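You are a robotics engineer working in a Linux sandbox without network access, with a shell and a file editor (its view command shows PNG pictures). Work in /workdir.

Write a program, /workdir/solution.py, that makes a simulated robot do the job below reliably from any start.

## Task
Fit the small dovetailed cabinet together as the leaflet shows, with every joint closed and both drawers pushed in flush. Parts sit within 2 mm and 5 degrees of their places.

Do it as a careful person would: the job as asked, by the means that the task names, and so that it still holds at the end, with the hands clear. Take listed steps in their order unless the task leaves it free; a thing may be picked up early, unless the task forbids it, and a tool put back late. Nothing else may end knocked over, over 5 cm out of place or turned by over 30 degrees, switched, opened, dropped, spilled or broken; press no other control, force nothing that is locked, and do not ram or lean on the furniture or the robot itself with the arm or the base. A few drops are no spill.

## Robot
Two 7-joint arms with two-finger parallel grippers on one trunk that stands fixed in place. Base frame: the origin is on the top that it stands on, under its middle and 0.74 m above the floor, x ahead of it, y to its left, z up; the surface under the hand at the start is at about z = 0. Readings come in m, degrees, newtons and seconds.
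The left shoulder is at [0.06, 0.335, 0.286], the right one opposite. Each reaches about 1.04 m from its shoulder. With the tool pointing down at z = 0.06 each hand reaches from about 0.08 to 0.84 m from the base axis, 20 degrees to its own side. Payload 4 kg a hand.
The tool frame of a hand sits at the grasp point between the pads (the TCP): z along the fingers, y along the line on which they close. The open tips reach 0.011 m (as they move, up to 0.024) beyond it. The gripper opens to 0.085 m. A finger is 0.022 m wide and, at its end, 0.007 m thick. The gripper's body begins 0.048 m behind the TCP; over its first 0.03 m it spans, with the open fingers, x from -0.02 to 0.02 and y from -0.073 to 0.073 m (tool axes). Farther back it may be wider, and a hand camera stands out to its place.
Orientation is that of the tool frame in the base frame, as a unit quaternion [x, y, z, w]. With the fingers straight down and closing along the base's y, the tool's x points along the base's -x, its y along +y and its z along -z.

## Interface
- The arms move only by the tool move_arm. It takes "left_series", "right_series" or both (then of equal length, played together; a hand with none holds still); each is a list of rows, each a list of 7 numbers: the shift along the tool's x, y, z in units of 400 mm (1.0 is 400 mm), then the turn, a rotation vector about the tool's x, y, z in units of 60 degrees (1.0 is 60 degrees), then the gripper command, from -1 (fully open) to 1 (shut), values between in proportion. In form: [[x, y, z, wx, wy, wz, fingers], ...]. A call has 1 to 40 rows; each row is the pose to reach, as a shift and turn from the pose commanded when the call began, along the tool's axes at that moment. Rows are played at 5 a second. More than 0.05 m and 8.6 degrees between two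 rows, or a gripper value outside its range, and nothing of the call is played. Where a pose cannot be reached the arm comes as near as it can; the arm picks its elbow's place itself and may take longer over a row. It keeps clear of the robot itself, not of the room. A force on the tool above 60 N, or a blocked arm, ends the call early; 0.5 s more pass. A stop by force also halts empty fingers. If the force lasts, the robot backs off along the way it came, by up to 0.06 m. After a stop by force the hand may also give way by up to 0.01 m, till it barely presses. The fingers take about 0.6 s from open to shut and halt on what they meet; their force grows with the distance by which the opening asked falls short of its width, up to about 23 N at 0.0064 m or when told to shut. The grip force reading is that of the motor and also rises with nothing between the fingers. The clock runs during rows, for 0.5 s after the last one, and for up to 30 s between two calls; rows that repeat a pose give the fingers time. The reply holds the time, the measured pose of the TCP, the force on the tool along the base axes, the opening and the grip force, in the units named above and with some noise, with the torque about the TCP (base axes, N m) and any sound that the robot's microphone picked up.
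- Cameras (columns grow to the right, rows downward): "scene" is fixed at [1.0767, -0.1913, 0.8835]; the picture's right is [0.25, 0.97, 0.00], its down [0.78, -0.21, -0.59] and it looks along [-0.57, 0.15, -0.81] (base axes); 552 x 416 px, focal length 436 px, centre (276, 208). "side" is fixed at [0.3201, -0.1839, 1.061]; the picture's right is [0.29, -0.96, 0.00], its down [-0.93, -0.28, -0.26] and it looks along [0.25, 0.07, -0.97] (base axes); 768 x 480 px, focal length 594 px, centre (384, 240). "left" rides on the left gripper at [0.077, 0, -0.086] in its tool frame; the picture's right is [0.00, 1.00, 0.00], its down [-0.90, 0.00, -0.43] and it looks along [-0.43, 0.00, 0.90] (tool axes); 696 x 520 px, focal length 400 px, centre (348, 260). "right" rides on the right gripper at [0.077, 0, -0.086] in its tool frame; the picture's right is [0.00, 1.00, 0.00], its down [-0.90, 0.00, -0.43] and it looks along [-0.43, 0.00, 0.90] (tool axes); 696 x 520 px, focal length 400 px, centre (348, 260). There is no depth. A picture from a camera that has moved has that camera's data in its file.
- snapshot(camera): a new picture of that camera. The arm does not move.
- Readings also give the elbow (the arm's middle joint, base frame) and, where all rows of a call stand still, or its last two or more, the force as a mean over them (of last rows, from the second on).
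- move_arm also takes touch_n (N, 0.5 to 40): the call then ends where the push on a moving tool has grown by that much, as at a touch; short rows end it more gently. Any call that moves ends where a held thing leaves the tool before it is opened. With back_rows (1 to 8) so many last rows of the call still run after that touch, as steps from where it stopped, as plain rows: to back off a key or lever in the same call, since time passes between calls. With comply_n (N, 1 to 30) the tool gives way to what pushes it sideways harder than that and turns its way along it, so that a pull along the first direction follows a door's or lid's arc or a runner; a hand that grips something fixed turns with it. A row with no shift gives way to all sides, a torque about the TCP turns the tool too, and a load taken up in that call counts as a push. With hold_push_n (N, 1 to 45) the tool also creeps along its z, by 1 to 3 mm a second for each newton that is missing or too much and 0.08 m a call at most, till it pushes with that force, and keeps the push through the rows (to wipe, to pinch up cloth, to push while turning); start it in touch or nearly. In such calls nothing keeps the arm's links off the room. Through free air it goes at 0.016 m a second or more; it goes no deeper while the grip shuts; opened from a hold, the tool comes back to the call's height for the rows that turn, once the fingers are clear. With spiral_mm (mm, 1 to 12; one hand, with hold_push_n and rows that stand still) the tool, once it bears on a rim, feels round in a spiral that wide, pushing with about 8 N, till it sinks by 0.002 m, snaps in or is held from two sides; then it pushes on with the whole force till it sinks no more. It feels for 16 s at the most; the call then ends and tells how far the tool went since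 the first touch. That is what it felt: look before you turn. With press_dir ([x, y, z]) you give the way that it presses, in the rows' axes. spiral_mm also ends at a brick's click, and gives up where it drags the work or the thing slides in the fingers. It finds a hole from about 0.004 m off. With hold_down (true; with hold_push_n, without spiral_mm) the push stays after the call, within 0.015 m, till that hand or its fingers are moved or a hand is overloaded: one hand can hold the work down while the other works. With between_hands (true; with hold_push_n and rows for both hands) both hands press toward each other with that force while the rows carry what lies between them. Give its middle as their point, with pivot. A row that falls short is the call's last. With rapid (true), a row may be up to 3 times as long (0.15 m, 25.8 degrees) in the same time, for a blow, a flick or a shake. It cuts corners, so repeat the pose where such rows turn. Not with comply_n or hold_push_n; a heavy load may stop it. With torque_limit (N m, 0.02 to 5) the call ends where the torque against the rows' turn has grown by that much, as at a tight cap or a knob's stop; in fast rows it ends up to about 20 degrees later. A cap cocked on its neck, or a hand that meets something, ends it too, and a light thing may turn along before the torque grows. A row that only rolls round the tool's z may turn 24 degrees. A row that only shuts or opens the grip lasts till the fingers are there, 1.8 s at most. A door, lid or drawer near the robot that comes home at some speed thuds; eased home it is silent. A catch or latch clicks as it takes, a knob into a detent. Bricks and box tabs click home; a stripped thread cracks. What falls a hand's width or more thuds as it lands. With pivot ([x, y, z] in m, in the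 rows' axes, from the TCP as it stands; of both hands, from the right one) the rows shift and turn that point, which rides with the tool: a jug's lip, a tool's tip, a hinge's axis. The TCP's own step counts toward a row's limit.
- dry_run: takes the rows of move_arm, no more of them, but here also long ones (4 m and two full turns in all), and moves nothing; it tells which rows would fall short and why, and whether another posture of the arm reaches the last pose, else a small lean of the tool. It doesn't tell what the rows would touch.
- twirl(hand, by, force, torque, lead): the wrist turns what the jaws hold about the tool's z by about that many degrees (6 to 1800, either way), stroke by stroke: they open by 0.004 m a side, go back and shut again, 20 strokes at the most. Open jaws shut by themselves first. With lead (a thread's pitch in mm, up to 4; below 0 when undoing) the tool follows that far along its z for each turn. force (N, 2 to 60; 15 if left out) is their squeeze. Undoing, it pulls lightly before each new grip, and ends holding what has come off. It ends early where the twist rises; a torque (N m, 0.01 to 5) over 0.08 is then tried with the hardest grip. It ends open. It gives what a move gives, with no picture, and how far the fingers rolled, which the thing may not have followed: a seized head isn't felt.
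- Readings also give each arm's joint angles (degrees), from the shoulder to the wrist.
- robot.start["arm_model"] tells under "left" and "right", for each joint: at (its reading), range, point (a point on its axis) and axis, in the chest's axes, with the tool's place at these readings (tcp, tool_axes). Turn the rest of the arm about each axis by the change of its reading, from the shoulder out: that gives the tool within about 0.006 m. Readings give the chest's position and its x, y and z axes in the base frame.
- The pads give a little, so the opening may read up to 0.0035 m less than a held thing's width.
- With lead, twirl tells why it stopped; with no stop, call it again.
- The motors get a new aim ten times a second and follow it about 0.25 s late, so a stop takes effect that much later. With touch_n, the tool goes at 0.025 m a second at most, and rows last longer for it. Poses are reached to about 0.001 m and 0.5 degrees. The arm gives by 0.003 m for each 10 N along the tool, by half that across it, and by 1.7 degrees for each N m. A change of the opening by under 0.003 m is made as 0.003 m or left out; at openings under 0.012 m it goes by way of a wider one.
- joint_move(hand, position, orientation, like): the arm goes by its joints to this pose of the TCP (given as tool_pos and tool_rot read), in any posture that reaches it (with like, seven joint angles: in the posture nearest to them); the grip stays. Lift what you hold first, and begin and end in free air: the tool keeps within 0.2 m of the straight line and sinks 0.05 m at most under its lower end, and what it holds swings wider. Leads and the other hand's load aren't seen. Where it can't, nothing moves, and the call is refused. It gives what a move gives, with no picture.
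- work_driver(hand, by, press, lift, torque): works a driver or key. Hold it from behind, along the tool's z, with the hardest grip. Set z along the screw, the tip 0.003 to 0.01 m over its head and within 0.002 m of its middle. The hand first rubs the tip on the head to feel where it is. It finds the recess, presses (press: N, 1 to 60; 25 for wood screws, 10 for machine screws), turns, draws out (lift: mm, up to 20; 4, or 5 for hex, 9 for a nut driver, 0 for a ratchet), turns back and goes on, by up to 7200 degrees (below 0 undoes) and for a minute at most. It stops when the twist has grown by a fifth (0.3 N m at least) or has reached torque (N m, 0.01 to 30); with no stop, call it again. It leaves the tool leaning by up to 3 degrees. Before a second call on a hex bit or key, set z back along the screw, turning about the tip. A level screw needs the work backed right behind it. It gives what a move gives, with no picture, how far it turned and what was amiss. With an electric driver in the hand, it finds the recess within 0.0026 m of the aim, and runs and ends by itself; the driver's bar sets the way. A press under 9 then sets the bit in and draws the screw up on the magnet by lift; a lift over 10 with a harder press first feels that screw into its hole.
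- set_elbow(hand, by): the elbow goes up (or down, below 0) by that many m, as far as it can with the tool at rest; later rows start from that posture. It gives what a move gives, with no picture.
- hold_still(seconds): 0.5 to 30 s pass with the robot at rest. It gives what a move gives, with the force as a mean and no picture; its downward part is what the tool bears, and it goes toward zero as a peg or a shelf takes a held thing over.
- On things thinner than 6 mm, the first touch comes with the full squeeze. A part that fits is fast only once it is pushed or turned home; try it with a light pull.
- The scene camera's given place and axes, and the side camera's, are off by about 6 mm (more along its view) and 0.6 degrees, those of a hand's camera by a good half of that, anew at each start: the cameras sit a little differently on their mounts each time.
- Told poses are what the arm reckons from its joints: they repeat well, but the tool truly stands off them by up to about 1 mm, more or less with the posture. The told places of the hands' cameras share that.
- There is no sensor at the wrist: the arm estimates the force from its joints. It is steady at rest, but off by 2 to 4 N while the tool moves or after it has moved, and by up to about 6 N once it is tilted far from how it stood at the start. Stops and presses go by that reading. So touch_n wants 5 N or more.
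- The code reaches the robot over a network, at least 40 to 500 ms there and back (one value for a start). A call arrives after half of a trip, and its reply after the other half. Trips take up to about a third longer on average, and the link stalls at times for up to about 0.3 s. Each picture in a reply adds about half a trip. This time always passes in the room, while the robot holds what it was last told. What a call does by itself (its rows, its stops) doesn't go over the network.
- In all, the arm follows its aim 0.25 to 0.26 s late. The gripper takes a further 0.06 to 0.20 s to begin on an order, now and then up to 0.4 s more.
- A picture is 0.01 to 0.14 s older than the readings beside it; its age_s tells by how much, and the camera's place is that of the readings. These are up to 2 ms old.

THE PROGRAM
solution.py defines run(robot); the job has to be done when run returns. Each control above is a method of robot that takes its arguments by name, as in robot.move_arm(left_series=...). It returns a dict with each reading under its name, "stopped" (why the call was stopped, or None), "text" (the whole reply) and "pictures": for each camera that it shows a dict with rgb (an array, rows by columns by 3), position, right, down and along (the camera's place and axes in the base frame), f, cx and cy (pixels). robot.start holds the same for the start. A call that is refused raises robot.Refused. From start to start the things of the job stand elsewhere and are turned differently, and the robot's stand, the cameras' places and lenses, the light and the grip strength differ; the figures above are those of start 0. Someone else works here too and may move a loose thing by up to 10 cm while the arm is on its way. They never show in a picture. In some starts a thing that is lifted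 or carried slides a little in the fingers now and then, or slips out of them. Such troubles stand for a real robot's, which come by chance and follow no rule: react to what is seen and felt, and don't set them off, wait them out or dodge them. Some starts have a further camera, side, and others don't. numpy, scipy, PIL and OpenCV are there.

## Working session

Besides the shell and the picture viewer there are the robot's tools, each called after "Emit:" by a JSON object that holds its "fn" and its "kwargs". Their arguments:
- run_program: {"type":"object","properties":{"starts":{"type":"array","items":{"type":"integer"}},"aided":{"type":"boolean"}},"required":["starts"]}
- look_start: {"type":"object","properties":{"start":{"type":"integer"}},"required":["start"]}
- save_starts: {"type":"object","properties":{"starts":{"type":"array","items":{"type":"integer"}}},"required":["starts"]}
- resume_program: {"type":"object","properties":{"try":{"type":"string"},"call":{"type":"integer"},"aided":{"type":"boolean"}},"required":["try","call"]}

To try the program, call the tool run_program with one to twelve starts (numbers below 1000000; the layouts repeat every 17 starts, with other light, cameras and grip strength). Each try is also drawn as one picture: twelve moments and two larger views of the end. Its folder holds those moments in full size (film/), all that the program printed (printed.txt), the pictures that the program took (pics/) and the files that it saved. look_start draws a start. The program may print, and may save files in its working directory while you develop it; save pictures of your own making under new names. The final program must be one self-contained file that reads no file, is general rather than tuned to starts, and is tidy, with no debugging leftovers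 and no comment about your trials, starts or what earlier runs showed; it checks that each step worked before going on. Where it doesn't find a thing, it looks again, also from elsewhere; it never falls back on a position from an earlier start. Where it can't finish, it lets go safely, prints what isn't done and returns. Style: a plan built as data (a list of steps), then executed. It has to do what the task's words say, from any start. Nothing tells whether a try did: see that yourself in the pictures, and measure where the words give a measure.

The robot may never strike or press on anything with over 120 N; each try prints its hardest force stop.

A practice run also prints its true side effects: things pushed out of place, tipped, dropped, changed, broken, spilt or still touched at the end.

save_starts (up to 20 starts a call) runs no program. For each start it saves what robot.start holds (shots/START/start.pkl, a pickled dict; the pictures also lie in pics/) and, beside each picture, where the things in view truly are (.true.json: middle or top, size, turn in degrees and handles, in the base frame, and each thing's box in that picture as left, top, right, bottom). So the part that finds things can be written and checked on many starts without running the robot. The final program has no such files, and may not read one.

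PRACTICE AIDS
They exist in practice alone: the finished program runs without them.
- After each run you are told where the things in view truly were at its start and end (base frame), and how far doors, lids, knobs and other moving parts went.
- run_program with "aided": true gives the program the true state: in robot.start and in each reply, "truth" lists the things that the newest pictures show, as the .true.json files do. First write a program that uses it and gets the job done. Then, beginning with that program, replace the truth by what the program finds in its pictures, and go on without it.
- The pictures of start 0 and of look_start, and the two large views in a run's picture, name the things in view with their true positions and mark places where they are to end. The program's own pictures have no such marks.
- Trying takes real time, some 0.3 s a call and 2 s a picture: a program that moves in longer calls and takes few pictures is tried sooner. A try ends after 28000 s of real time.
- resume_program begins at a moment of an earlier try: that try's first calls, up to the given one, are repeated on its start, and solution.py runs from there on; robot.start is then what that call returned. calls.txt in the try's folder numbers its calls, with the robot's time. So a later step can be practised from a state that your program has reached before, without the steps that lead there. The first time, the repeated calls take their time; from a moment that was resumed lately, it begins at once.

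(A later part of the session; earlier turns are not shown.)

```bash
cd /workdir && cat src/d_cell.py
```

```text
# ------------------------------------------------------------------------------ the table

IN_JIG, JIG_PLAY = pose(z=14), ((-1.5, -45, 0, 0, 0, -9), (1.5, 1.7, 0, 0, 0, 9))
FIXTURES = {
    'jig': Pattern(Thing('jig', pose()), Thing('bottom', IN_JIG)),
    'wide rack': Pattern(Thing('wide rack', pose()), Thing('side', pose(55, 0, 35.8)),
                         Thing('side', pose(-55, 0, 35.8, ry=180)), Thing('divider', pose(z=28.7))),
    'long rack': Pattern(Thing('long rack', pose()), Thing('back panel', pose(z=27.7))),
}
LEAFLET = Pattern(Thing('leaflet', pose()))
WANTED = ['wide rack', 'long rack', 'top', 'drawer', 'drawer', 'handle']
ON_EACH_FACE = [pose(), pose(rx=90), pose(rx=-90), pose(ry=90), pose(ry=-90), pose(ry=180)]
RESTS = {
    'side': ON_EACH_FACE,
    'back panel': ON_EACH_FACE[:2],
    'divider': [pose(), pose(rx=90), pose(ry=90)],
    'top': ON_EACH_FACE,
    'drawer': [pose(), *ON_EACH_FACE[2:]],
    'handle': [pose(), pose(rx=90)],
}
BACK_STOP = np.array([(x, 38, 15) for x in range(-36, 37, 4)])
CLOSE, STEEP = (240, 300, 380), (68, 56, 78, 44)
LOOKOUTS = [np.array((x, y, 0.)) for x in (280, 560, 60, 820) for y in (0, -280, 280)]


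def resting(kind):
    """The poses in which a part can rest on the table, one for each way up."""
    return [pose(z=-carry(rest, SHAPES[kind].corners)[:, 2].min()) @ rest for rest in RESTS[kind]]


@functools.cache
def lying(kind):
    return [Pattern(Thing(kind, rest)) for rest in resting(kind)]


class Cell:
    """The robot and what it knows of the table."""

    def __init__(self, robot):
        self.robot, self.reading = robot, robot.start
        self.arms = [Arm(self, 'right'), Arm(self, 'left')]
        self.stand = np.vstack([MAST] + [arm.linkage.column for arm in self.arms])
        self.things, self.jig, self.bottom, self.overviews = [], None, None, []
        self.walls = [Thing('wall', pose(y=420)), Thing('wall', pose(y=-420, rz=180)), Thing('wall', pose(x=620, rz=-90))]
        self.floor = 280.

    @property
    def creep(self):
        """How far the worse end of the bottom has moved to the front or the back of the jig."""
        return abs(carry(inv(self.jig.pose) @ self.bottom.pose, np.outer(both(70), X))[:, 1]).max()

    def obstacles(self, without=None):
        return [thing for thing in self.things + self.walls if thing is not without]

    def rest_of_robot(self, arm):
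        return np.vstack([self.stand, arm.other.spheres])

    def of_kind(self, *kinds):
        return [thing for thing in self.things if thing.kind in kinds]

    def loose_parts_near(self, part):
        distances = {other: norm(other.centre - part.centre) for other in self.of_kind(*RESTS)
                     if other is not part and other.home is None and not other.fixture}
        return sorted((other for other in distances if distances[other] < 130), key=distances.get)

    def cluster(self, thing):
        """The thing's fixture with all that stands in it, or a loose thing alone."""
        root = thing.fixture or thing
        return [root] + [other for other in self.things if other.fixture is root]

    def in_sight(self, target, tool):
        """Whether the camera of a hand at this pose sees a point past other things and the robot's stand."""
        eye = (tool @ CAMERA)[:3, 3]
        return (clearance(as_spheres(np.linspace(target, eye, 20)[1:]), [], self.stand) > 8
                and not any(thing.hides(target[None], eye)[0] for thing in self.things if not thing.surrounds(target)))

    def move_cabinet(self, at):
        """Think of the bottom as standing at this pose, with all that is fitted to it."""
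        motion = at @ inv(self.bottom.pose)
        for part in self.cluster(self.jig)[1:]:
            part.pose = motion @ part.pose

    def groups(self, thing, play=0.5):
        """Level a thing's cluster. Returns its freedom as a whole and that of all its parts together, then that of each part."""
        root, *parts = members = self.cluster(thing)
        motion = root.levelled() @ inv(root.pose)
        for member in members:
            member.pose = motion @ member.pose
        spread = (2, 2, 2, 2, 2, 2) if root.rest is None else (4, 4, .5, .12, .12, 1.5 if parts else 5)
        wholes = [Group(members, frame(root.centre), spread)]
        if root is self.jig:
            self.move_cabinet(root.pose @ IN_JIG @ pose(*twist(inv(root.pose @ IN_JIG) @ self.bottom.pose).clip(*JIG_PLAY)))
            wholes.append(Group(parts, self.bottom.pose, (0.5, 1, .01, .01, .01, 0.5)))
            parts = parts[1:]
            for part in parts:
                home, limits = self.bottom.pose @ part.home, np.array([1, 40 if part.kind == 'drawer' else 1.5, .3, .3, .3, 1.5])
                part.pose = home @ pose(*twist(inv(home) @ part.pose).clip(-limits, limits))
        return wholes, [Group([part], frame(part.centre), (play, play, .01, .01, .01, play)) for part in parts]

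    def shows_cabinet(self, views):
        return edge_evidence(views, self.cluster(self.jig)[1:], self.things)[1] > 11

    def adjust(self, views, thing, play=0.5):
        """Fit a thing's cluster to the views, first roughly as a whole."""
        wholes, parts = self.groups(thing, play)
        fit(views, wholes, self.things, (9, 6, 4))
        fit(views, wholes + parts, self.things, (3, 2, 2, 2))

    def follow_cabinet(self, views):
        """If the views do not confirm the cabinet, find how far it has been dragged toward the open front of the jig."""
        parts, was, found = self.cluster(self.jig)[1:], self.bottom.pose, []
        if edge_grade(views, parts, self.things) > 0.6:
            return
        for shift, turn in itertools.product(range(0, 25, 6), (0, 5, -5)):
            self.move_cabinet(was @ pose(y=-shift, rz=turn))
            fit(views, [Group(parts, self.bottom.pose, (1, 3, .01, .01, .01, 3))], self.things)
            found.append((edge_grade(views, parts, self.things) - 0.01 * gap(was, self.bottom.pose)[0], self.bottom.pose))
        self.move_cabinet(max(found, key=lambda entry: entry[0])[1])

    def align(self, view, landmarks):
        """Correct the place of a view so that it has some things where another camera has just seen them."""
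        seen, others = [copy.copy(thing) for thing in landmarks], [thing for thing in self.things if thing not in landmarks]
        fit([view], [Group(seen, frame(seen[0].centre), (2, 2, 2, .2, .2, .3))], others, (7, 5, 3, 2, 2))
        view.told = landmarks[0].pose @ inv(seen[0].pose) @ view.told
        return view

    def measure(self, views, thing, least=0.5):
        """Fit a thing's cluster to the views if they confirm the thing; returns whether they do."""
        before = {member: member.pose for member in self.cluster(thing)}
        self.adjust(views, thing)
        grade = edge_grade(views, [thing], self.things)
        if grade < 0.75 and not thing.fixture:
            grade = tilt_to_fit(views, thing, grade, self.things)
        if grade < least:
            for member in before:
                member.pose = before[member]
        thing.doubtful = grade < least
        return not thing.doubtful

    @staticmethod
    def engage(arm):
        """Make this the working arm: the other one is parked."""
        if not arm.other.held:
            arm.other.park()

    def glance(self, *choices):
        """A picture of a point by the empty hand that can best take it, or None."""
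        costs = {arm: arm.viewpoint(*choices)[1] + 50 * arm.parked for arm in self.arms if not arm.held}
        for arm in sorted((arm for arm in costs if costs[arm] < np.inf), key=costs.get):
            with contextlib.suppress(Trouble):
                self.engage(arm)
                arm.fingers(FULL_OPENING)
                return arm.look_at(*choices)

    def close_looks(self, target):
        """Up to two close pictures of a point, from sides as far apart as can be managed."""
        if view := self.glance(target, CLOSE, STEEP):
            yield view
            if view := first(self.glance(target, CLOSE, STEEP, heading_of(view.pose[:3, 2]) + np.arange(apart, 361 - apart, 15))
                             for apart in (100, 70, 40)):
                yield view

    def lookouts(self, near=None):
        """Pictures from high up of one place after the other, each by an arm that can get there."""
        for target in LOOKOUTS if near is None else [near, *sorted(LOOKOUTS, key=lambda place: norm(place - near))]:
            if clearance(as_spheres([target + 100 * Z]), self.walls) > 0:
                for arm in sorted(self.arms, key=lambda arm: arm.parked):
                    with contextlib.suppress(Trouble):
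                        self.engage(arm)
                        yield arm.look_at(target, (560, 660, 460), (78, 62, 46))
                        break

    def add(self, things):
        for part in things[1:]:
            part.fixture = things[0]
        self.things += things

    def find_jig(self):
        """Find the jig, and tell its back from its front by the pale stop there."""
        for view in self.lookouts():
            self.overviews.append(view)
            if found := best_of(finds([FIXTURES['jig']], [view], [])):
                paleness = [view.share_of(MAPLE, carry(found[0].pose @ turn, BACK_STOP), found[1:]) for turn in HALF_TURNS[:2]]
                if 0 < 1.25 * min(paleness) < max(paleness):
                    for thing in found:
                        thing.pose = thing.pose @ HALF_TURNS[np.argmax(paleness)]
                    self.add(found)
                    self.jig, self.bottom = found
                    self.bottom.home, self.walls = pose(), [Thing('wall', self.jig.pose @ pose(y=420))]
                    return
        raise Trouble('the jig with the bottom is not to be seen')

    def find_leaflet(self):
        """Find the leaflet behind the jig; it stands against whatever ends the table there."""
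        views, found = self.overviews, None
        for view in self.lookouts((self.jig.pose @ pose(0, 290, 130))[:3, 3]):
            views.append(view)
            if found := best_of(finds([LEAFLET], views[-4:], [], spread=(20, 20, 4, .5, .5, 8)), least=0.35) or found:
                edge = found[0].shape.edge
                if all(sum(view.sees(carry(found[0].pose, edge[end * edge[:, 0] > 209]), []).sum() for view in views) > 5
                       for end in both(1)):
                    break
        if not found:
            raise Trouble('the leaflet is not to be seen')
        self.add(found)
        rear = carry(inv(self.jig.pose) @ found[0].pose, found[0].shape.corners)[:, 1].max()
        self.walls, self.floor = [Thing('wall', self.jig.pose @ pose(y=max(rear + 40, 420)))], 35.

    def find_parts(self):
        """Find the racks and the loose parts. Once several pictures have failed, try other ways up and follow faint leads."""
        for count, view in enumerate(itertools.chain(self.overviews, self.lookouts())):
            for kind in (Counter(WANTED) - Counter(thing.kind for thing in self.things)).elements():
                patterns = [FIXTURES[kind]] if kind in FIXTURES else lying(kind)[:None if count > 4 or kind == 'handle' else 1]
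                candidates = list(finds(patterns, [view], self.things))
                if count > 4 and not best_of(candidates) and (lead := best_of(candidates, least=0.35)):
                    views = list(self.close_looks(lead[0].centre))
                    candidates = views and finds(patterns, views, self.things)
                if found := best_of(candidates):
                    self.add(found)
            if not (missing := Counter(WANTED) - Counter(thing.kind for thing in self.things)):
                return
        raise Trouble(f'not to be seen: {", ".join(missing)}')

    def locate(self, part):
        """Make sure where a part is: where it was last seen, near there, or anywhere on the table."""
        def leads():
            yield part.centre
            for view in self.lookouts(part.centre * (1, 1, 0)):
                if found := best_of(finds(lying(part.kind), [view], self.obstacles(part)), least=0.4):
                    yield found[0].centre

        for lead in leads():
            views = []
            for view in self.close_looks(lead):
                views.append(view)
                if not part.lost and self.measure(views, part, least=0.6):
                    return
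            if views and self.retrieve(part, views):
                return
        raise Trouble(f'the {part.kind} is not to be seen')

    def retrieve(self, part, views):
        """Look for a lost part where it was taken from, flat on the table and askew; returns whether it is in the views."""
        guess, others, patterns = part.pose, self.obstacles(part), lying(part.kind)
        if part.lost and part.origin:
            part.pose, part.rest, part.fixture = part.origin
            part.oriented = self.measure(views, part, least=0.72)
        if part.doubtful:
            part.lose()
            part.pose = guess
            candidates = list(finds(patterns, views, others))
            if not best_of(candidates, least=0.8):
                candidates += askew_finds(patterns, views, others)
            if not (found := best_of(candidates, least=0.5)):
                return False
            part.pose, part.rest = found[0].pose, found[0].rest
        part.doubtful = part.lost = False
        self.check_neighbours(views)
        return True

    def check_neighbours(self, views):
        """Give up the places of the loose parts that should show in the views and do not."""
        for part in self.of_kind(*RESTS):
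            confirmed, shown = edge_evidence(views, [part], self.things)
            if part.home is None and shown > 8 and confirmed < 0.4 * shown and not self.measure(views, part, least=0.4):
                part.lose()
                part.origin = None

    def orient(self, part):
        """Of the half turns in which a grooved part looks alike, take the one whose groove comes out where it should."""
        contrasts, mouths = {}, list(itertools.product(enumerate(HALF_TURNS), MOUTHS[part.kind]))
        for (index, turn), mouth in mouths:
            at = part.pose @ turn @ mouth.frame
            if index in contrasts or at[2, 2] < -0.35 or max(contrasts.values(), default=0) > 1:
                continue
            rise = np.degrees(np.arcsin(at[2, 2].clip(-1, 1)))
            headings = range(0, 360, 30) if rise > 70 else heading_of(-at[:3, 2]) + np.array([0, 20, -20])
            if view := self.glance(at[:3, 3], (190, 240, 300), np.minimum(rise + np.array([38, 48, 28]), (80, 70, 60)), headings):
                if not self.measure([view], part):
                    raise Trouble(f'the {part.kind} is not where it was seen')
                for (other, turn), mouth in mouths:
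                    if (contrast := mouth_contrast(view, part.pose @ turn @ mouth.frame, mouth, self.things)) is not None:
                        contrasts[other] = contrast
        if contrasts:
            turn = HALF_TURNS[max(range(len(HALF_TURNS)), key=lambda index: contrasts.get(index, 0.65))]
            part.pose, part.rest, part.oriented = part.pose @ turn, None if part.rest is None else part.rest @ turn, True

    def take_stock(self, *kinds):
        """Settle all doubts about where parts are, and about the way round of the loose ones of these kinds."""
        while part := first(part for part in sorted(self.of_kind(*RESTS), key=lambda part: not part.lost) if part.doubtful):
            self.locate(part)
        for part in self.of_kind(*kinds):
            if not part.oriented:
                self.orient(part)
```

```bash
cd /workdir && python3 - <<'E'
import cv2,numpy as np
n=['257_left','262_left','266_left','269_left','278_left','289_left','298_right','308_right','320_right','345_right','349_right','352_right']
ims=[]
for k in n:
    im=cv2.imread(f'runs/034_start198/pics/{k}.png'); im=cv2.resize(im,None,fx=.66,fy=.66,interpolation=cv2.INTER_AREA); cv2.putText(im,k,(5,20),0,.6,(0,255,255),2); ims.append(im)
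cv2.imwrite('pics/v.png',np.vstack([np.hstack(ims[i:i+3]) for i in range(0,12,3)]))
E
```

```text
(no output)
```

View /workdir/pics/v.png

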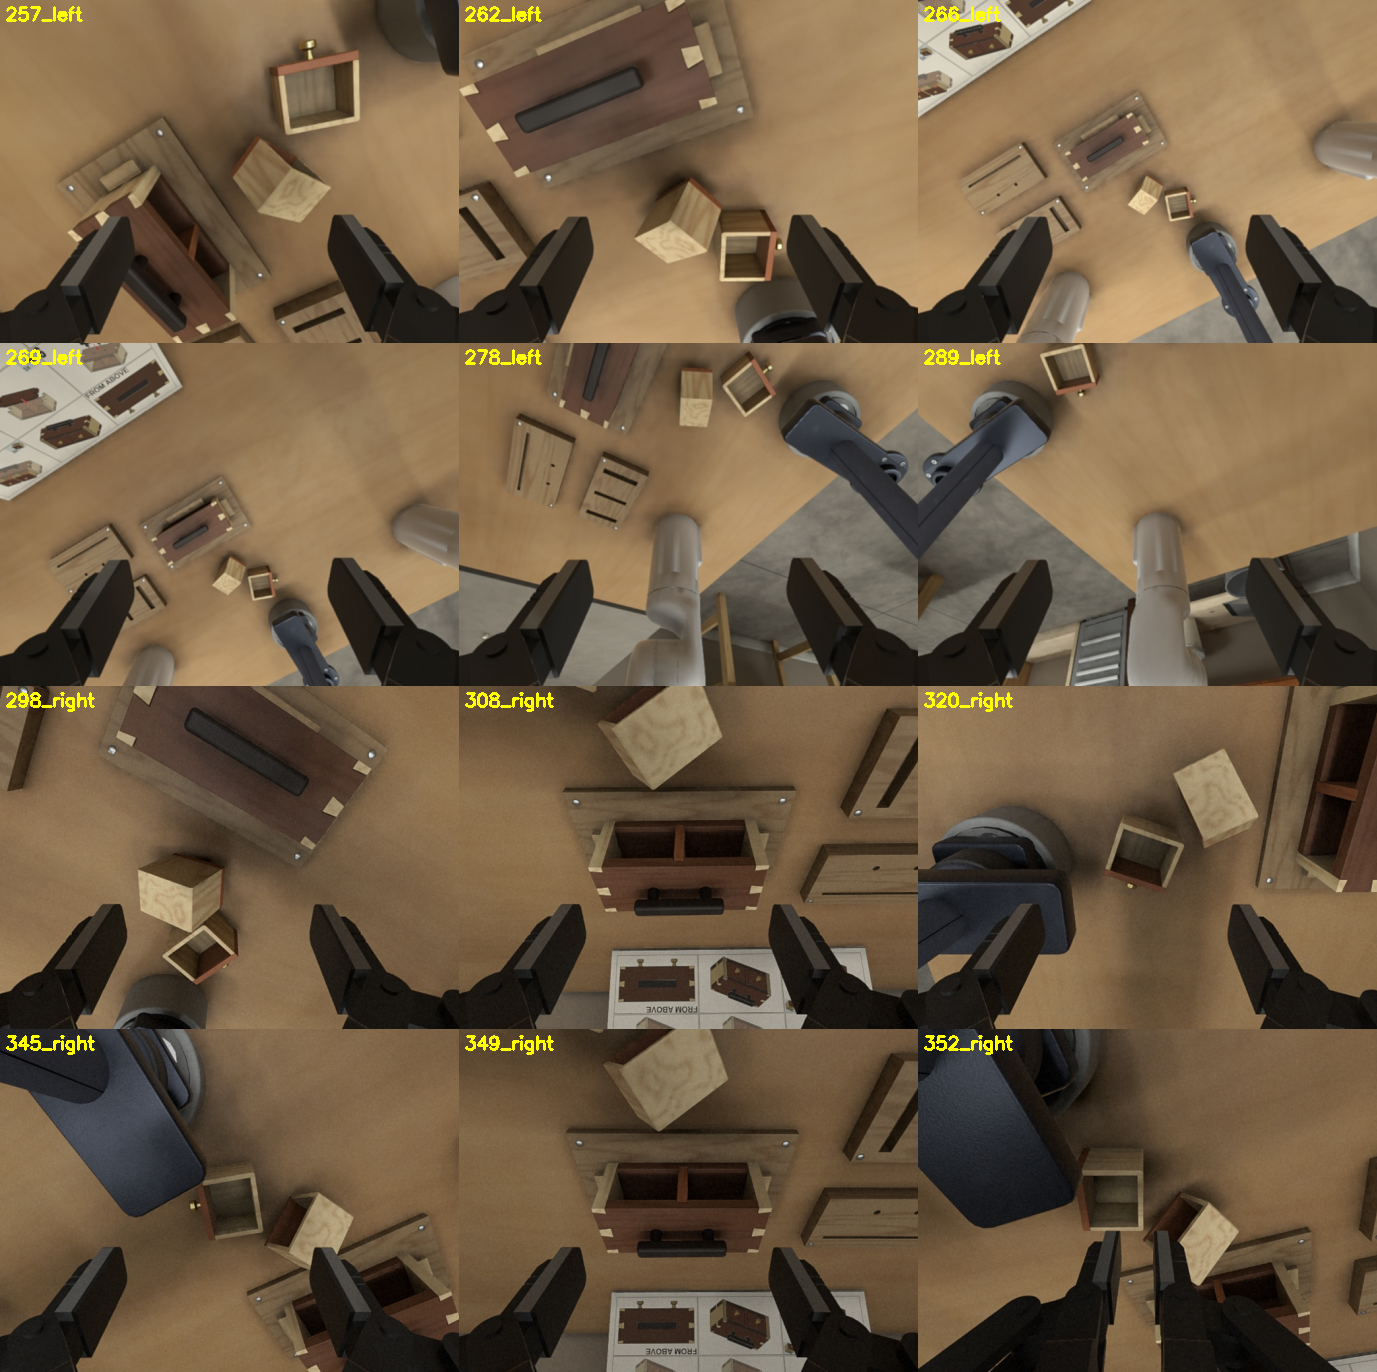

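```bash
cd /workdir && cat src/b_vision.py && ./build.sh
```

```text
# --------------------------------------------------------------------------------- vision

CAMERA = pose(76.9, 0, -86.3, ry=-25.5) @ pose(rz=90)

# Upward faces against the table: mean and spread of log(red / green), log(blue / green) and log(green).
COLOURS = {
    TABLE: ((0, 0, 0), (.03, .04, .25)),
    WALNUT: ((.115, .095, -.42), (.04, .05, .18)),
    MAPLE: ((-.10, .08, .38), (.04, .04, .14)),
    CHERRY: ((.18, .02, -.17), (.045, .05, .16)),
    BLACK: ((-.08, .19, -.77), (.06, .08, .28)),
    OAK: ((-.04, .05, -.13), (.025, .03, .22)),
    PAPER: ((-.18, .24, .40), (.04, .04, .18)),
}
# How far those of a pale face may be off where it is too bright for the camera's red.
GLARE = np.array([-.14, .06, .1])

Group = namedtuple('Group', 'things frame spread')
Group.__doc__ = """Things that may be off together, and by how much along and about the axes of a frame."""


class Lens:
    """What a hand camera's told data leave out: how it sits on its mount, and the colour that it gives the table."""

    def __init__(self):
        self.mount, self.sightings, self.table_colour = np.eye(4), [], None

    def learn(self, view):
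        """Tell the mount from where a picture has the fully open fingers, till a few pictures have told it."""
        seen, shifts = Thing('fingers', view.hand), frame(np.mgrid[-16:17, -14:15, -16:17].reshape(3, -1).T[::2])
        if len(self.sightings) < 5 and hunt([view], seen, view.hand @ shifts, (5, 5, 5, 3, 3, 3), [], count=3) > 0.7:
            self.sightings.append(twist(inv(CAMERA) @ inv(seen.pose) @ view.pose))
            self.mount = pose(*np.median(self.sightings, axis=0))


class View:
    """A picture from a hand camera, and for each pixel the range up to which the robot is not in the way."""

    def __init__(self, picture, tool_point, lens):
        axes = rigid(np.array([picture[name] for name in ('right', 'down', 'along')]).T)
        self.hand = frame(tool_point, axes @ CAMERA[:3, :3].T)
        self.told, self.lens = self.hand @ CAMERA, lens
        self.focal, self.middle = picture['f'], np.array([picture['cx'], picture['cy']]) - 0.5
        self.rgb = np.asarray(picture['rgb'], np.float32) / 255
        self.light = cv2.GaussianBlur(self.rgb ** 2.2, (0, 0), 0.6)
        self.range = np.zeros(self.rgb.shape[:2], np.float32)
        self.range[5:-5, 5:-5] = np.inf

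    @property
    def pose(self):
        return self.told @ self.lens.mount

    def free(self):
        return self.range == np.inf

    def likeness(self):
        """For each material a picture of how well each pixel has its colour, from 0 to 1, against the bare table near by."""
        red, green, blue = np.log(cv2.GaussianBlur(self.rgb, (0, 0), 0.7) + 0.015).transpose(2, 0, 1)
        colour = np.dstack([red - green, blue - green, green])
        if self.lens.table_colour is None:
            shown, table = colour[self.free][::7], np.array([0.25, -0.32, -0.72])
            for width in (2, 2, 1.5, 1, 1):
                weights = np.exp(-np.square((shown - table) / (width * np.array([.06, .06, .5]))).sum(1))
                table = np.average(shown, axis=0, weights=weights + 1e-12)
            self.lens.table_colour = table
        colour -= self.lens.table_colour
        bare = self.free * np.exp(-np.square(colour / (.04, .04, .6)).sum(2))
        colour[..., 2] -= cv2.blur(bare * colour[..., 2], (121, 121)) / (cv2.blur(bare, (121, 121)) + 0.05)
        glare, alike = ((self.rgb[..., :1] - 0.8) / 0.15).clip(0, 1) * GLARE, []
        for mean, spread in COLOURS.values():
            off = colour - mean
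            off -= off.clip(glare.clip(None, 0), glare.clip(0, None)) * (mean[2] > 0)
            alike.append(np.exp(-np.square(off / spread).sum(2) / 8))
        alike = np.float32(alike)
        alike[PAPER] = cv2.morphologyEx(alike[PAPER], cv2.MORPH_CLOSE, np.ones((41, 41), np.uint8))
        return alike

    def project(self, points):
        local = (points - self.pose[:3, 3]) @ self.pose[:3, :3]
        return local[..., :2] / np.maximum(local[..., 2:], 1) * self.focal + self.middle, local

    def rays(self, columns, rows):
        return unit(np.c_[(np.c_[columns, rows] - self.middle) / self.focal, np.ones(len(rows))]) @ self.pose[:3, :3].T

    def ranges(self, spheres):
        """For each pixel about how far away it meets one of the spheres."""
        centres, radii = spheres[:, :3] - self.pose[:3, 3], spheres[:, 3] * 1.1 + 1.5
        centres, radii = centres[outside := norm(centres, axis=1) > radii], radii[outside]
        height, width = self.range.shape
        rows, columns = np.mgrid[1:height + 1:3, 1:width + 1:3]
        along = self.rays(columns.ravel(), rows.ravel()) @ centres.T
        ranges = np.where(along > np.sqrt(np.square(centres).sum(1) - radii ** 2), along - radii, np.inf).min(1)
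        return ranges.reshape(rows.shape).repeat(3, 0).repeat(3, 1)[:height, :width]

    def mask(self, own, window, others):
        """Mask out the camera's own arm but for a window in it, and what lies behind the rest of the robot."""
        covered = np.uint8(self.ranges(own) < np.inf)
        cv2.fillConvexPoly(covered, self.project(window)[0].round().astype(np.int32), 0)
        self.range = np.where(covered, 0, np.minimum(self.range, self.ranges(others)))

    @staticmethod
    def pick(image, pixels):
        columns, rows = np.moveaxis((pixels + 0.5).astype(int), -1, 0)
        return image[rows.clip(0, image.shape[0] - 1), columns.clip(0, image.shape[1] - 1)]

    def sees(self, points, things):
        pixels, local = self.project(points)
        seen = (self.pick(self.range, pixels) > norm(local, axis=1)) & (points[:, 2] > -3)
        for thing in things:
            seen[seen] = ~thing.hides(points[seen], self.pose[:3, 3])
        return seen

    def share_of(self, material, points, things):
        """How well the points have a material's colour, or 0 if hardly any of them show."""
        seen = self.sees(points, things)
        return self.pick(self.likeness[material], self.project(points[seen])[0]).mean() if seen.mean() > 0.4 else 0

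    def edges_in_sight(self, thing, things):
        """Indices of the thing's edge samples that show; of round parts only the outline does."""
        shape = thing.shape
        rays = unit((inv(thing.pose) @ self.pose)[:3, 3] - shape.edge)
        facing = np.einsum('nfi,ni->nf', shape.flanks, rays)
        index = np.flatnonzero((~shape.rounded | (facing.prod(1) < 0)) & (abs((rays * unit(shape.stretch)).sum(1)) < 0.97))
        return index[self.sees(carry(thing.pose, shape.edge[index]), things)]

    def outline(self, thing, index):
        """Edge samples in the base frame and in the picture, their normals there, and their weights.

        A long edge counts for no more than a short one, since it is off as a whole if it is off at all.
        """
        points, line = carry(thing.pose, thing.shape.edge[index]), thing.shape.line[index]
        pixels = self.project(points)[0]
        stretch = self.project(points + thing.shape.stretch[index] @ thing.pose[:3, :3].T)[0] - pixels
        lengths = norm(stretch, axis=1)
        return points, pixels, unit(stretch)[:, ::-1] * (1, -1), lengths / np.bincount(line, lengths)[line].clip(20, None)

    def ridges(self):
        """For eight directions a picture of how near each pixel is to a clear edge with that normal, from 0 to 1."""
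        shade = cv2.GaussianBlur(255 * self.rgb, (0, 0), 1)
        across, down, result = cv2.Sobel(shade, -1, 1, 0) / 8, cv2.Sobel(shade, -1, 0, 1) / 8, []
        for angle in np.arange(8) * np.pi / 8:
            normal, along = (norm(across * np.cos(a) + down * np.sin(a), axis=2) for a in (angle, angle + np.pi / 2))
            clear = ((normal - 1.5 * along - 2) / 5).clip(0, 1).astype(np.float32)
            result.append(cv2.GaussianBlur(cv2.dilate(clear, np.ones((5, 5))), (0, 0), 2.5))
        return np.array(result)

    def rough_match(self, shape, poses):
        """For many poses of a shape at once, roughly what share of its edges the picture has."""
        index = np.random.default_rng(0).permutation(len(shape.edge))
        index = index[np.bincount(shape.line)[shape.line[index]] * np.linspace(0, 1, len(index)) < 3]
        edge, stretch, flanks = shape.edge[index], shape.stretch[index], shape.flanks[index]
        eyes = (inv(poses) @ self.pose)[:, :3, 3]
        facing = np.einsum('nfi,pi->pnf', flanks, eyes) > (flanks * edge[:, None]).sum(2)
        (pixels, local), (ends, _) = (self.project(carry(poses, points)) for points in (edge, edge + stretch))
        seen = np.where(shape.rounded[index], facing.sum(2) == 1, facing.any(2))
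        seen &= self.pick(self.range, pixels) > abs(local[..., 2])
        turn = np.round(np.arctan2(*np.moveaxis((ends - pixels) * (-1, 1), -1, 0)) * 8 / np.pi).astype(int) % 8
        columns, rows = np.moveaxis((pixels + 0.5).astype(int).clip(0, np.array(self.range.shape[::-1]) - 1), -1, 0)
        return (seen * self.ridges[turn, rows, columns]).sum(1) / (seen.sum(1) + 0.05 * len(index))

    def nearest_edges(self, pixels, normals, reach):
        """For each sample: how far along its normal the likeliest edge lies, and its strength."""
        steps = np.arange(-reach - 1, reach + 1.01, 0.5)
        profile = 0
        for aside in range(-2, 3):
            spots = (pixels + aside * normals[:, ::-1] * (1, -1))[:, None] + steps[:, None] * normals[:, None]
            profile = profile + cv2.remap(self.light, spots.astype(np.float32), None, cv2.INTER_CUBIC) / 5
        shade = 255 * profile.clip(0, None) ** (1 / 2.2)
        slope, strength = (norm(values[:, 2:] - values[:, :-2], axis=2) for values in (profile, shade))
        steps, rows = steps[1:-1], np.arange(len(pixels))
        peak = np.pad((slope[:, 1:-1] >= slope[:, :-2]) & (slope[:, 1:-1] > slope[:, 2:]), ((0, 0), (1, 1)))
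        merit = peak * np.sqrt(strength) * np.exp(-(steps / reach) ** 2)
        best = merit.argmax(1).clip(1, len(steps) - 2)
        before, at, after = (slope[rows, best + k] for k in (-1, 0, 1))
        offset = steps[best] + 0.25 * (before - after) / np.minimum(before - 2 * at + after, -1e-9)
        found = merit.max(1) > 0
        return offset * found, strength[rows, best] * found


def crowded(pixels, normals):
    """Which samples have a different edge so close beside them that the two blur together."""
    pairs = cKDTree(pixels).query_pairs(4., output_type='ndarray').T
    result = np.zeros(len(pixels), bool)
    for one, other in (pairs, pairs[::-1]):
        across = abs(((pixels[other] - pixels[one]) * normals[one]).sum(1))
        result[one[(across > 0.3) & (across < 3.2) & (abs((normals[one] * normals[other]).sum(1)) > 0.7)]] = True
    return result


def fit(views, groups, scenery, reaches=(8, 5, 3, 2, 2)):
    """Move the groups till the things' edges lie on the edges in the views."""
    things = list(dict.fromkeys(thing for group in groups for thing in group.things))
    blockers = list(dict.fromkeys(things + list(scenery)))
    spreads = [value for group in groups for value in group.spread]
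    prior, total = 1 / np.square(spreads), np.zeros(len(spreads))
    for count, reach in enumerate(reaches):
        if count % 2 == 0:
            sight = {(view, thing): view.edges_in_sight(thing, blockers) for view in views for thing in things}
        parts = [part for view in views for part in edge_equations(view, things, sight, groups, reach)]
        if not parts:
            return
        slopes, offsets, trust = (np.concatenate(values) for values in zip(*parts))
        change = np.zeros(len(total))
        for softness in np.linspace(reach, max(reach / 5, 0.35), 8):
            weighted = slopes.T * trust / (1 + ((offsets - slopes @ change) / softness) ** 2)
            change = np.linalg.solve(weighted @ slopes + np.diag(prior), weighted @ offsets - prior * total)
        total += change
        for index, group in enumerate(groups):
            motion = group.frame @ pose(*change[6 * index:6 * index + 6]) @ inv(group.frame)
            for thing in group.things:
                thing.pose = motion @ thing.pose


def edge_equations(view, things, sight, groups, reach):
    """How each unknown moves each edge sample along its normal, how far it should move, and its weight."""
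    shown = [thing for thing in things if len(sight[view, thing])]
    if not shown:
        return
    owner = np.repeat(np.arange(len(shown)), [len(sight[view, thing]) for thing in shown])
    points, pixels, normals, weights = (np.concatenate(values) for values in
                                        zip(*(view.outline(thing, sight[view, thing]) for thing in shown)))
    offsets, strength = view.nearest_edges(pixels, normals, reach)
    local = view.project(points)[1]
    pull = np.c_[normals, -(normals * local[:, :2]).sum(1) / local[:, 2]] * view.focal / local[:, 2:]
    columns = []
    for group in groups:
        member = np.array([thing in group.things for thing in shown])[owner, None]
        push = member * (pull @ view.pose[:3, :3].T @ group.frame[:3, :3])
        columns += [push, np.radians(np.cross(carry(inv(group.frame), points), push))]
    trust = 12 * weights * ((strength - 3) / 12).clip(0, 1) * np.where(crowded(pixels, normals), 0.1, 1)
    yield np.hstack(columns), offsets, trust


def placings(places):
    """Poses from rows of x, y, z, two tilts and a heading."""
    angles = np.radians(places[..., 3:])
    return frame(places[..., :3], spin(2, angles[..., 2]) @ spin(0, angles[..., 0]) @ spin(1, angles[..., 1]))


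class Pattern:
    """The colours that some things show from above, in a level frame at their most telling patch."""

    def __init__(self, *things):
        points, normals, materials = (np.concatenate(values) for values in zip(*(
            (carry(thing.pose, thing.shape.face), thing.shape.facing @ thing.pose[:3, :3].T, thing.shape.material)
            for thing in things)))
        up = (normals[:, 2] > 0.45) & (materials != OTHER)
        for thing in things:
            up[up] = ~thing.hides(points[up], 5000 * Z)
        points, normals, materials = points[up], normals[up], materials[up]
        self.key = next(material for material in (PAPER, WALNUT, CHERRY, BLACK, MAPLE) if material in materials)
        patch, slope = points[materials == self.key], unit(normals[materials == self.key].mean(0))
        anchor = patch[norm(patch - patch.mean(0), axis=1).argmin()]
        self.height, self.size = anchor[2], np.sqrt(np.linalg.eigvalsh(np.cov(patch.T)).clip(1, None))[1:]
        random, count = np.random.default_rng(0), int(50 + self.size[0])
        around = patch[random.integers(len(patch), size=5000)] + random.normal(0, 4 + self.size[0] / 8, (5000, 3))
        around -= np.outer((around - anchor) @ slope, slope)
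        self.border = around[cKDTree(patch).query(around)[0] > 5 + self.size[0] / 15][:count] - anchor
        self.patches = [(material, random.permutation(points[materials == material])[:count] - anchor)
                        for material in set(materials.tolist())]
        self.things, self.offset = things, frame(-anchor)

    def match(self, views, places):
        """How well the pictures have the pattern at each place, from 0 to 1."""
        poses, score = placings(places), 1
        for material, points in self.patches + [(None, self.border)]:
            points, agreed, shown = carry(poses, points), 0, 0
            for view in views:
                pixels = view.project(points)[0]
                alike = view.pick(view.likeness[self.key if material is None else material], pixels)
                free = view.pick(view.free, pixels)
                agreed, shown = agreed + free * (1 - alike if material is None else alike), shown + free
            share = np.where(shown, agreed / np.maximum(shown, 1), 0.03).sum(1) / np.where(shown, 1, 0.2).sum(1)
            score = score * share ** (1 if material in (None, self.key) else 0.5)
        return score

    def seeds(self, view, scenery, pitch, lift):
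        """Points so far over the pattern's height where the picture has its telling colour."""
        rays = view.rays(*np.nonzero((view.likeness[self.key] > 0.35) & view.free)[::-1])
        rays = rays[rays[:, 2] < -0.28]
        points = view.pose[:3, 3] + rays * ((self.height + lift - view.pose[2, 3]) / rays[:, 2:])
        points = points[np.unique(np.round(points[:, :2] / pitch), axis=0, return_index=True)[1]]
        return points[view.sees(points, scenery) & ~on_leaflet(points, scenery) & (norm(points, axis=1) < 1150)]

    def guesses(self, views, scenery, askew=False, count=5):
        """The things as they would stand at the best few distinct places: flat on the table, or else askew."""
        random, pitch = np.random.default_rng(0), max(2.5, self.size[0] / 4)
        seeds = np.vstack([self.seeds(view, scenery, pitch, lift) for view in views for lift in range(0, 1 + 72 * askew, 6)])
        for view in views if askew else ():
            seeds = seeds[view.pick(view.likeness[self.key] * view.free, view.project(seeds)[0]) > 0.2]
            seeds = seeds[view.sees(seeds - 3 * Z, scenery)]
        seeds = random.permutation(seeds)[:2000]
        headings = np.arange(0, 360, 15) + random.uniform(0, 15, (len(seeds), 1))
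        places = np.c_[np.repeat(seeds, 24, axis=0), random.normal(0, 16 * askew, (headings.size, 2)), headings.ravel()]
        scores, scatter = self.match(views, places), (pitch, pitch, pitch * askew, 8 * askew, 8 * askew, 7)
        for _ in range(count):
            if scores.max(initial=0) < 0.05:
                return
            best = places[scores.argmax()]
            scores[(norm((places - best)[:, :3], axis=1) < 3 * pitch + self.size[1] / 2)
                   & (np.cos(np.radians(places[:, 5] - best[5])) > 0.8)] = 0
            for scale in np.repeat((1.5, 1, 0.6, 0.35, 0.2), 1 + askew):
                tries = best + scale * random.normal(0, scatter, (200, 6))
                best = tries[self.match(views, tries).argsort()[-8:]].mean(0)
            yield [Thing(thing.kind, placings(best) @ self.offset @ thing.pose, None if askew else thing.pose)
                   for thing in self.things]


def edge_evidence(views, things, scenery):
    """How many of the things' edges the pictures confirm, and how many are in sight."""
    blockers, confirmed, shown = list(dict.fromkeys(things + scenery)), 0, 0.5
    for view, thing in itertools.product(views, things):
        if len(index := view.edges_in_sight(thing, blockers)):
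            _, pixels, normals, weights = view.outline(thing, index)
            offsets, strength = view.nearest_edges(pixels, normals, 2)
            confirmed += weights @ (((strength - 3) / 6).clip(0, 1) * np.exp(-(offsets / 1.2) ** 2))
            shown += weights.sum()
    return confirmed, shown


def edge_grade(views, things, scenery):
    return np.divide(*edge_evidence(views, things, scenery))


def hunt(views, thing, poses, spread, scenery, count=8, pivot=None):
    """Put the thing at the one of many poses that the views confirm best once it is fitted; returns that grade.

    Of poses that look alike, the one nearest to where the thing was wins.
    """
    def remoteness(at):
        return 0.004 * norm(carry(at, landmarks) - was, axis=-1).mean(-1)

    landmarks = np.array([thing.shape.low, thing.shape.high, thing.shape.low * (1, -1, 1)])
    was = carry(thing.pose, landmarks)
    scores = np.concatenate([sum(view.rough_match(thing.shape, batch) for view in views)
                             for batch in np.array_split(poses, len(poses) // 1000 + 1)]) - remoteness(poses)
    corners, found = carry(poses, landmarks), []
    for _ in range(count):
        best = scores.argmax()
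        scores[abs(corners - corners[best]).max((1, 2)) < 3] = -np.inf
        thing.pose = poses[best]
        fit(views, [Group([thing], frame(thing.centre) if pivot is None else pivot, spread)], scenery)
        found.append((edge_grade(views, [thing], scenery), thing.pose))
    grade, thing.pose = max(found, key=lambda entry: entry[0] - remoteness(entry[1]))
    return grade


def tilt_to_fit(views, thing, grade, scenery):
    """Let a thing lie askew if the views confirm that clearly better than its grade so far; returns the grade then."""
    level = thing.pose
    fit(views, [Group([thing], frame(thing.centre), (4, 4, 3, 8, 8, 5))], scenery, (8, 5, 3, 2, 2))
    if (askew := edge_grade(views, [thing], scenery)) > grade + 0.1:
        thing.rest = None
        return askew
    thing.pose = level
    return grade


def mouth_contrast(view, at, mouth, scenery):
    """How clearly there is a groove's mouth at this pose, where 1 or more is sure; None if that place does not show."""
    patch, colours = np.array(list(itertools.product((-1, 0, 1), repeat=2))) * mouth.size, []
    if unit(view.pose[:3, 3] - at[:3, 3]) @ at[:3, 2] < 0.45:
        return None
    for middle in ((0, 0), *mouth.beside):
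        points = carry(at, np.insert(patch + middle, 2, 0, axis=1))
        if not view.sees(points + 0.3 * at[:3, 2], scenery).all():
            return None
        pixels = view.project(points)[0][None].astype(np.float32)
        colours.append(np.log(cv2.remap(view.light, pixels, None, cv2.INTER_LINEAR).mean((0, 1)) ** (1 / 2.2) + 0.08))
    red, green, _ = (np.array(colours[1:]) - colours[0]).T
    return np.hypot(green, 2.5 * (green - red)).min() / mouth.contrast


def colour_grade(views, things, scenery):
    """How well the things' upward faces have their colours, material by material, and how much around them is table."""
    blockers, own, around = list(dict.fromkeys(things + scenery)), [], []
    ring = things[0].centre * (1, 1, 0) + np.insert(circle(0, 0, norm(things[0].shape.high) + 15), 2, 0, axis=1)
    for view in views:
        alike = view.likeness.transpose(1, 2, 0)
        around += list(view.pick(alike, view.project(ring[view.sees(ring, blockers)])[0])[:, [TABLE, OAK]].max(1))
        for thing in things:
            up = (thing.shape.facing @ thing.pose[2, :3] > 0.45) & (thing.shape.material != OTHER)
            up[up] = view.sees(carry(thing.pose, thing.shape.face[up]), blockers)
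            pixels, materials = view.project(carry(thing.pose, thing.shape.face[up]))[0], thing.shape.material[up]
            own += zip(materials, view.pick(alike, pixels)[np.arange(len(pixels)), materials])
    materials, likeness = np.reshape(own, (-1, 2)).T
    counts, sums = (np.bincount(materials.astype(int), weights, OTHER) for weights in (None, likeness))
    return (np.exp(np.average(np.log((sums + 1) / (counts + 2)), weights=counts.clip(1e-6, 40))),
            (sum(around) + 0.5) / (len(around) + 1))


Find = namedtuple('Find', 'support grade things')
Find.__doc__ = """Things as pictures seem to show them: by how many more edges speak for it than against, and by what share."""


def judged(views, things, scenery, weight=1.):
    (confirmed, shown), (own, around) = edge_evidence(views, things, scenery), colour_grade(views, things, scenery)
    confirmed *= min(1, own / 0.7) * min(1, around / 0.4) * things[0].could_be_among(scenery)
    return Find(weight * (confirmed - 0.4 * shown), confirmed / shown, [copy.copy(thing) for thing in things])


def finds(patterns, views, scenery, spread=(8, 8, 4, .5, .5, 5)):
    """Each way in which one of the patterns might lie level in the views."""
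    for pattern in patterns:
        for things in pattern.guesses(views, scenery):
            if not any(other.surrounds(things[0].centre) for other in scenery):
                for reaches in ((4, 3, 2), (14, 10, 6, 3, 2)):
                    fit(views, [Group(things, frame(things[0].centre), spread)], scenery, reaches)
                    yield judged(views, things, scenery)


def askew_finds(patterns, views, scenery):
    """Each way in which a single part might lie askew in the views. These count for a little less than level ones."""
    shakes = placings(np.random.default_rng(0).normal(0, (2.5, 2.5, 2.5, 6, 6, 6), (2000, 6)))
    for pattern, tilted in itertools.product(patterns, (False, True)):
        for part, in pattern.guesses(views, scenery, tilted):
            part.rest = None
            hunt(views, part, part.pose @ shakes, (3, 3, 3, 5, 5, 5), scenery, count=2)
            yield judged(views, [part], scenery, weight=0.9)


def best_of(candidates, least=0.6):
    """The things of the best supported find that has at least this grade, or None."""
    best = max((find for find in candidates if find.grade > least), key=lambda find: find.support, default=None)
    return best and best.things
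```

Emit:
{"fn": "run_program", "kwargs": {"starts": [198,197], "aided": true}}

```text
start 198: the program ran to its end; ended at 822 s after 402 calls; force stops 0; side effects: none; picture: runs/035_start198/film.png
truly, at the start (base frame, m): cabinet top middle [0.343, -0.21, 0.005], turned -169.0 degrees; cabinet side middle [0.215, 0.355, 0.036], turned 90.0 degrees; small drawer middle [0.123, 0.008, 0.02], turned -26.0 degrees; cabinet side middle [0.215, 0.245, 0.036], turned -90.0 degrees; small drawer middle [0.192, -0.099, 0.02], turned -54.0 degrees; divider middle [0.215, 0.3, 0.029], turned -90.0 degrees; back panel middle [0.367, 0.3, 0.028], turned -90.0 degrees; cabinet handle middle [0.427, 0.115, 0.015], turned -56.0 degrees; leaflet middle [0.63, 0.16, 0.133], turned -89.0 degrees; cabinet bottom middle [0.295, 0.07, 0.014], turned -90.0 degrees
truly, at the end (base frame, m): cabinet top middle [0.295, 0.07, 0.064], turned -90.0 degrees; cabinet side middle [0.295, 0.135, 0.039], turned 90.0 degrees; small drawer middle [0.284, 0.101, 0.039], turned -90.0 degrees; cabinet side middle [0.295, 0.004, 0.039], turned -90.0 degrees; small drawer middle [0.283, 0.037, 0.039], turned -90.0 degrees; divider middle [0.29, 0.069, 0.039], turned -90.0 degrees; back panel middle [0.317, 0.07, 0.039], turned -90.0 degrees; cabinet handle middle [0.295, 0.07, 0.077], turned -90.0 degrees
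real 1270 cpu 153 ['Trouble: the side slipped out of the right hand.', 'Trouble: the top slipped out of the left hand.', 'The cabinet is together.']

start 197: the program ran to its end; ended at 835 s after 389 calls; force stops 0; side effects: none; picture: runs/035_start197/film.png
truly, at the start (base frame, m): cabinet top middle [0.392, -0.115, 0.005], turned 85.0 degrees; cabinet side middle [0.215, 0.255, 0.036], turned 90.0 degrees; small drawer middle [0.305, -0.245, 0.02], turned 146.0 degrees; cabinet side middle [0.215, 0.145, 0.036], turned -90.0 degrees; small drawer middle [0.183, -0.261, 0.02], turned 114.0 degrees; divider middle [0.215, 0.2, 0.029], turned -90.0 degrees; back panel middle [0.367, 0.2, 0.028], turned -90.0 degrees; cabinet handle middle [0.163, -0.091, 0.015], turned 151.0 degrees; leaflet middle [0.601, -0.054, 0.133], turned -91.0 degrees; cabinet bottom middle [0.295, -0.03, 0.014], turned -90.0 degrees
truly, at the end (base frame, m): cabinet top middle [0.295, -0.031, 0.064], turned -89.0 degrees; cabinet side middle [0.294, 0.035, 0.039], turned 91.0 degrees; small drawer middle [0.283, -0.063, 0.039], turned -89.0 degrees; cabinet side middle [0.296, -0.096, 0.039], turned -89.0 degrees; small drawer middle [0.283, 0.002, 0.039], turned -90.0 degrees; divider middle [0.29, -0.03, 0.039], turned -89.0 degrees; back panel middle [0.317, -0.031, 0.039], turned -89.0 degrees; cabinet handle middle [0.295, -0.031, 0.077], turned 91.0 degrees
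real 1310 cpu 136 ['Trouble: the top slipped out of the right hand.', 'The cabinet is together.']
```

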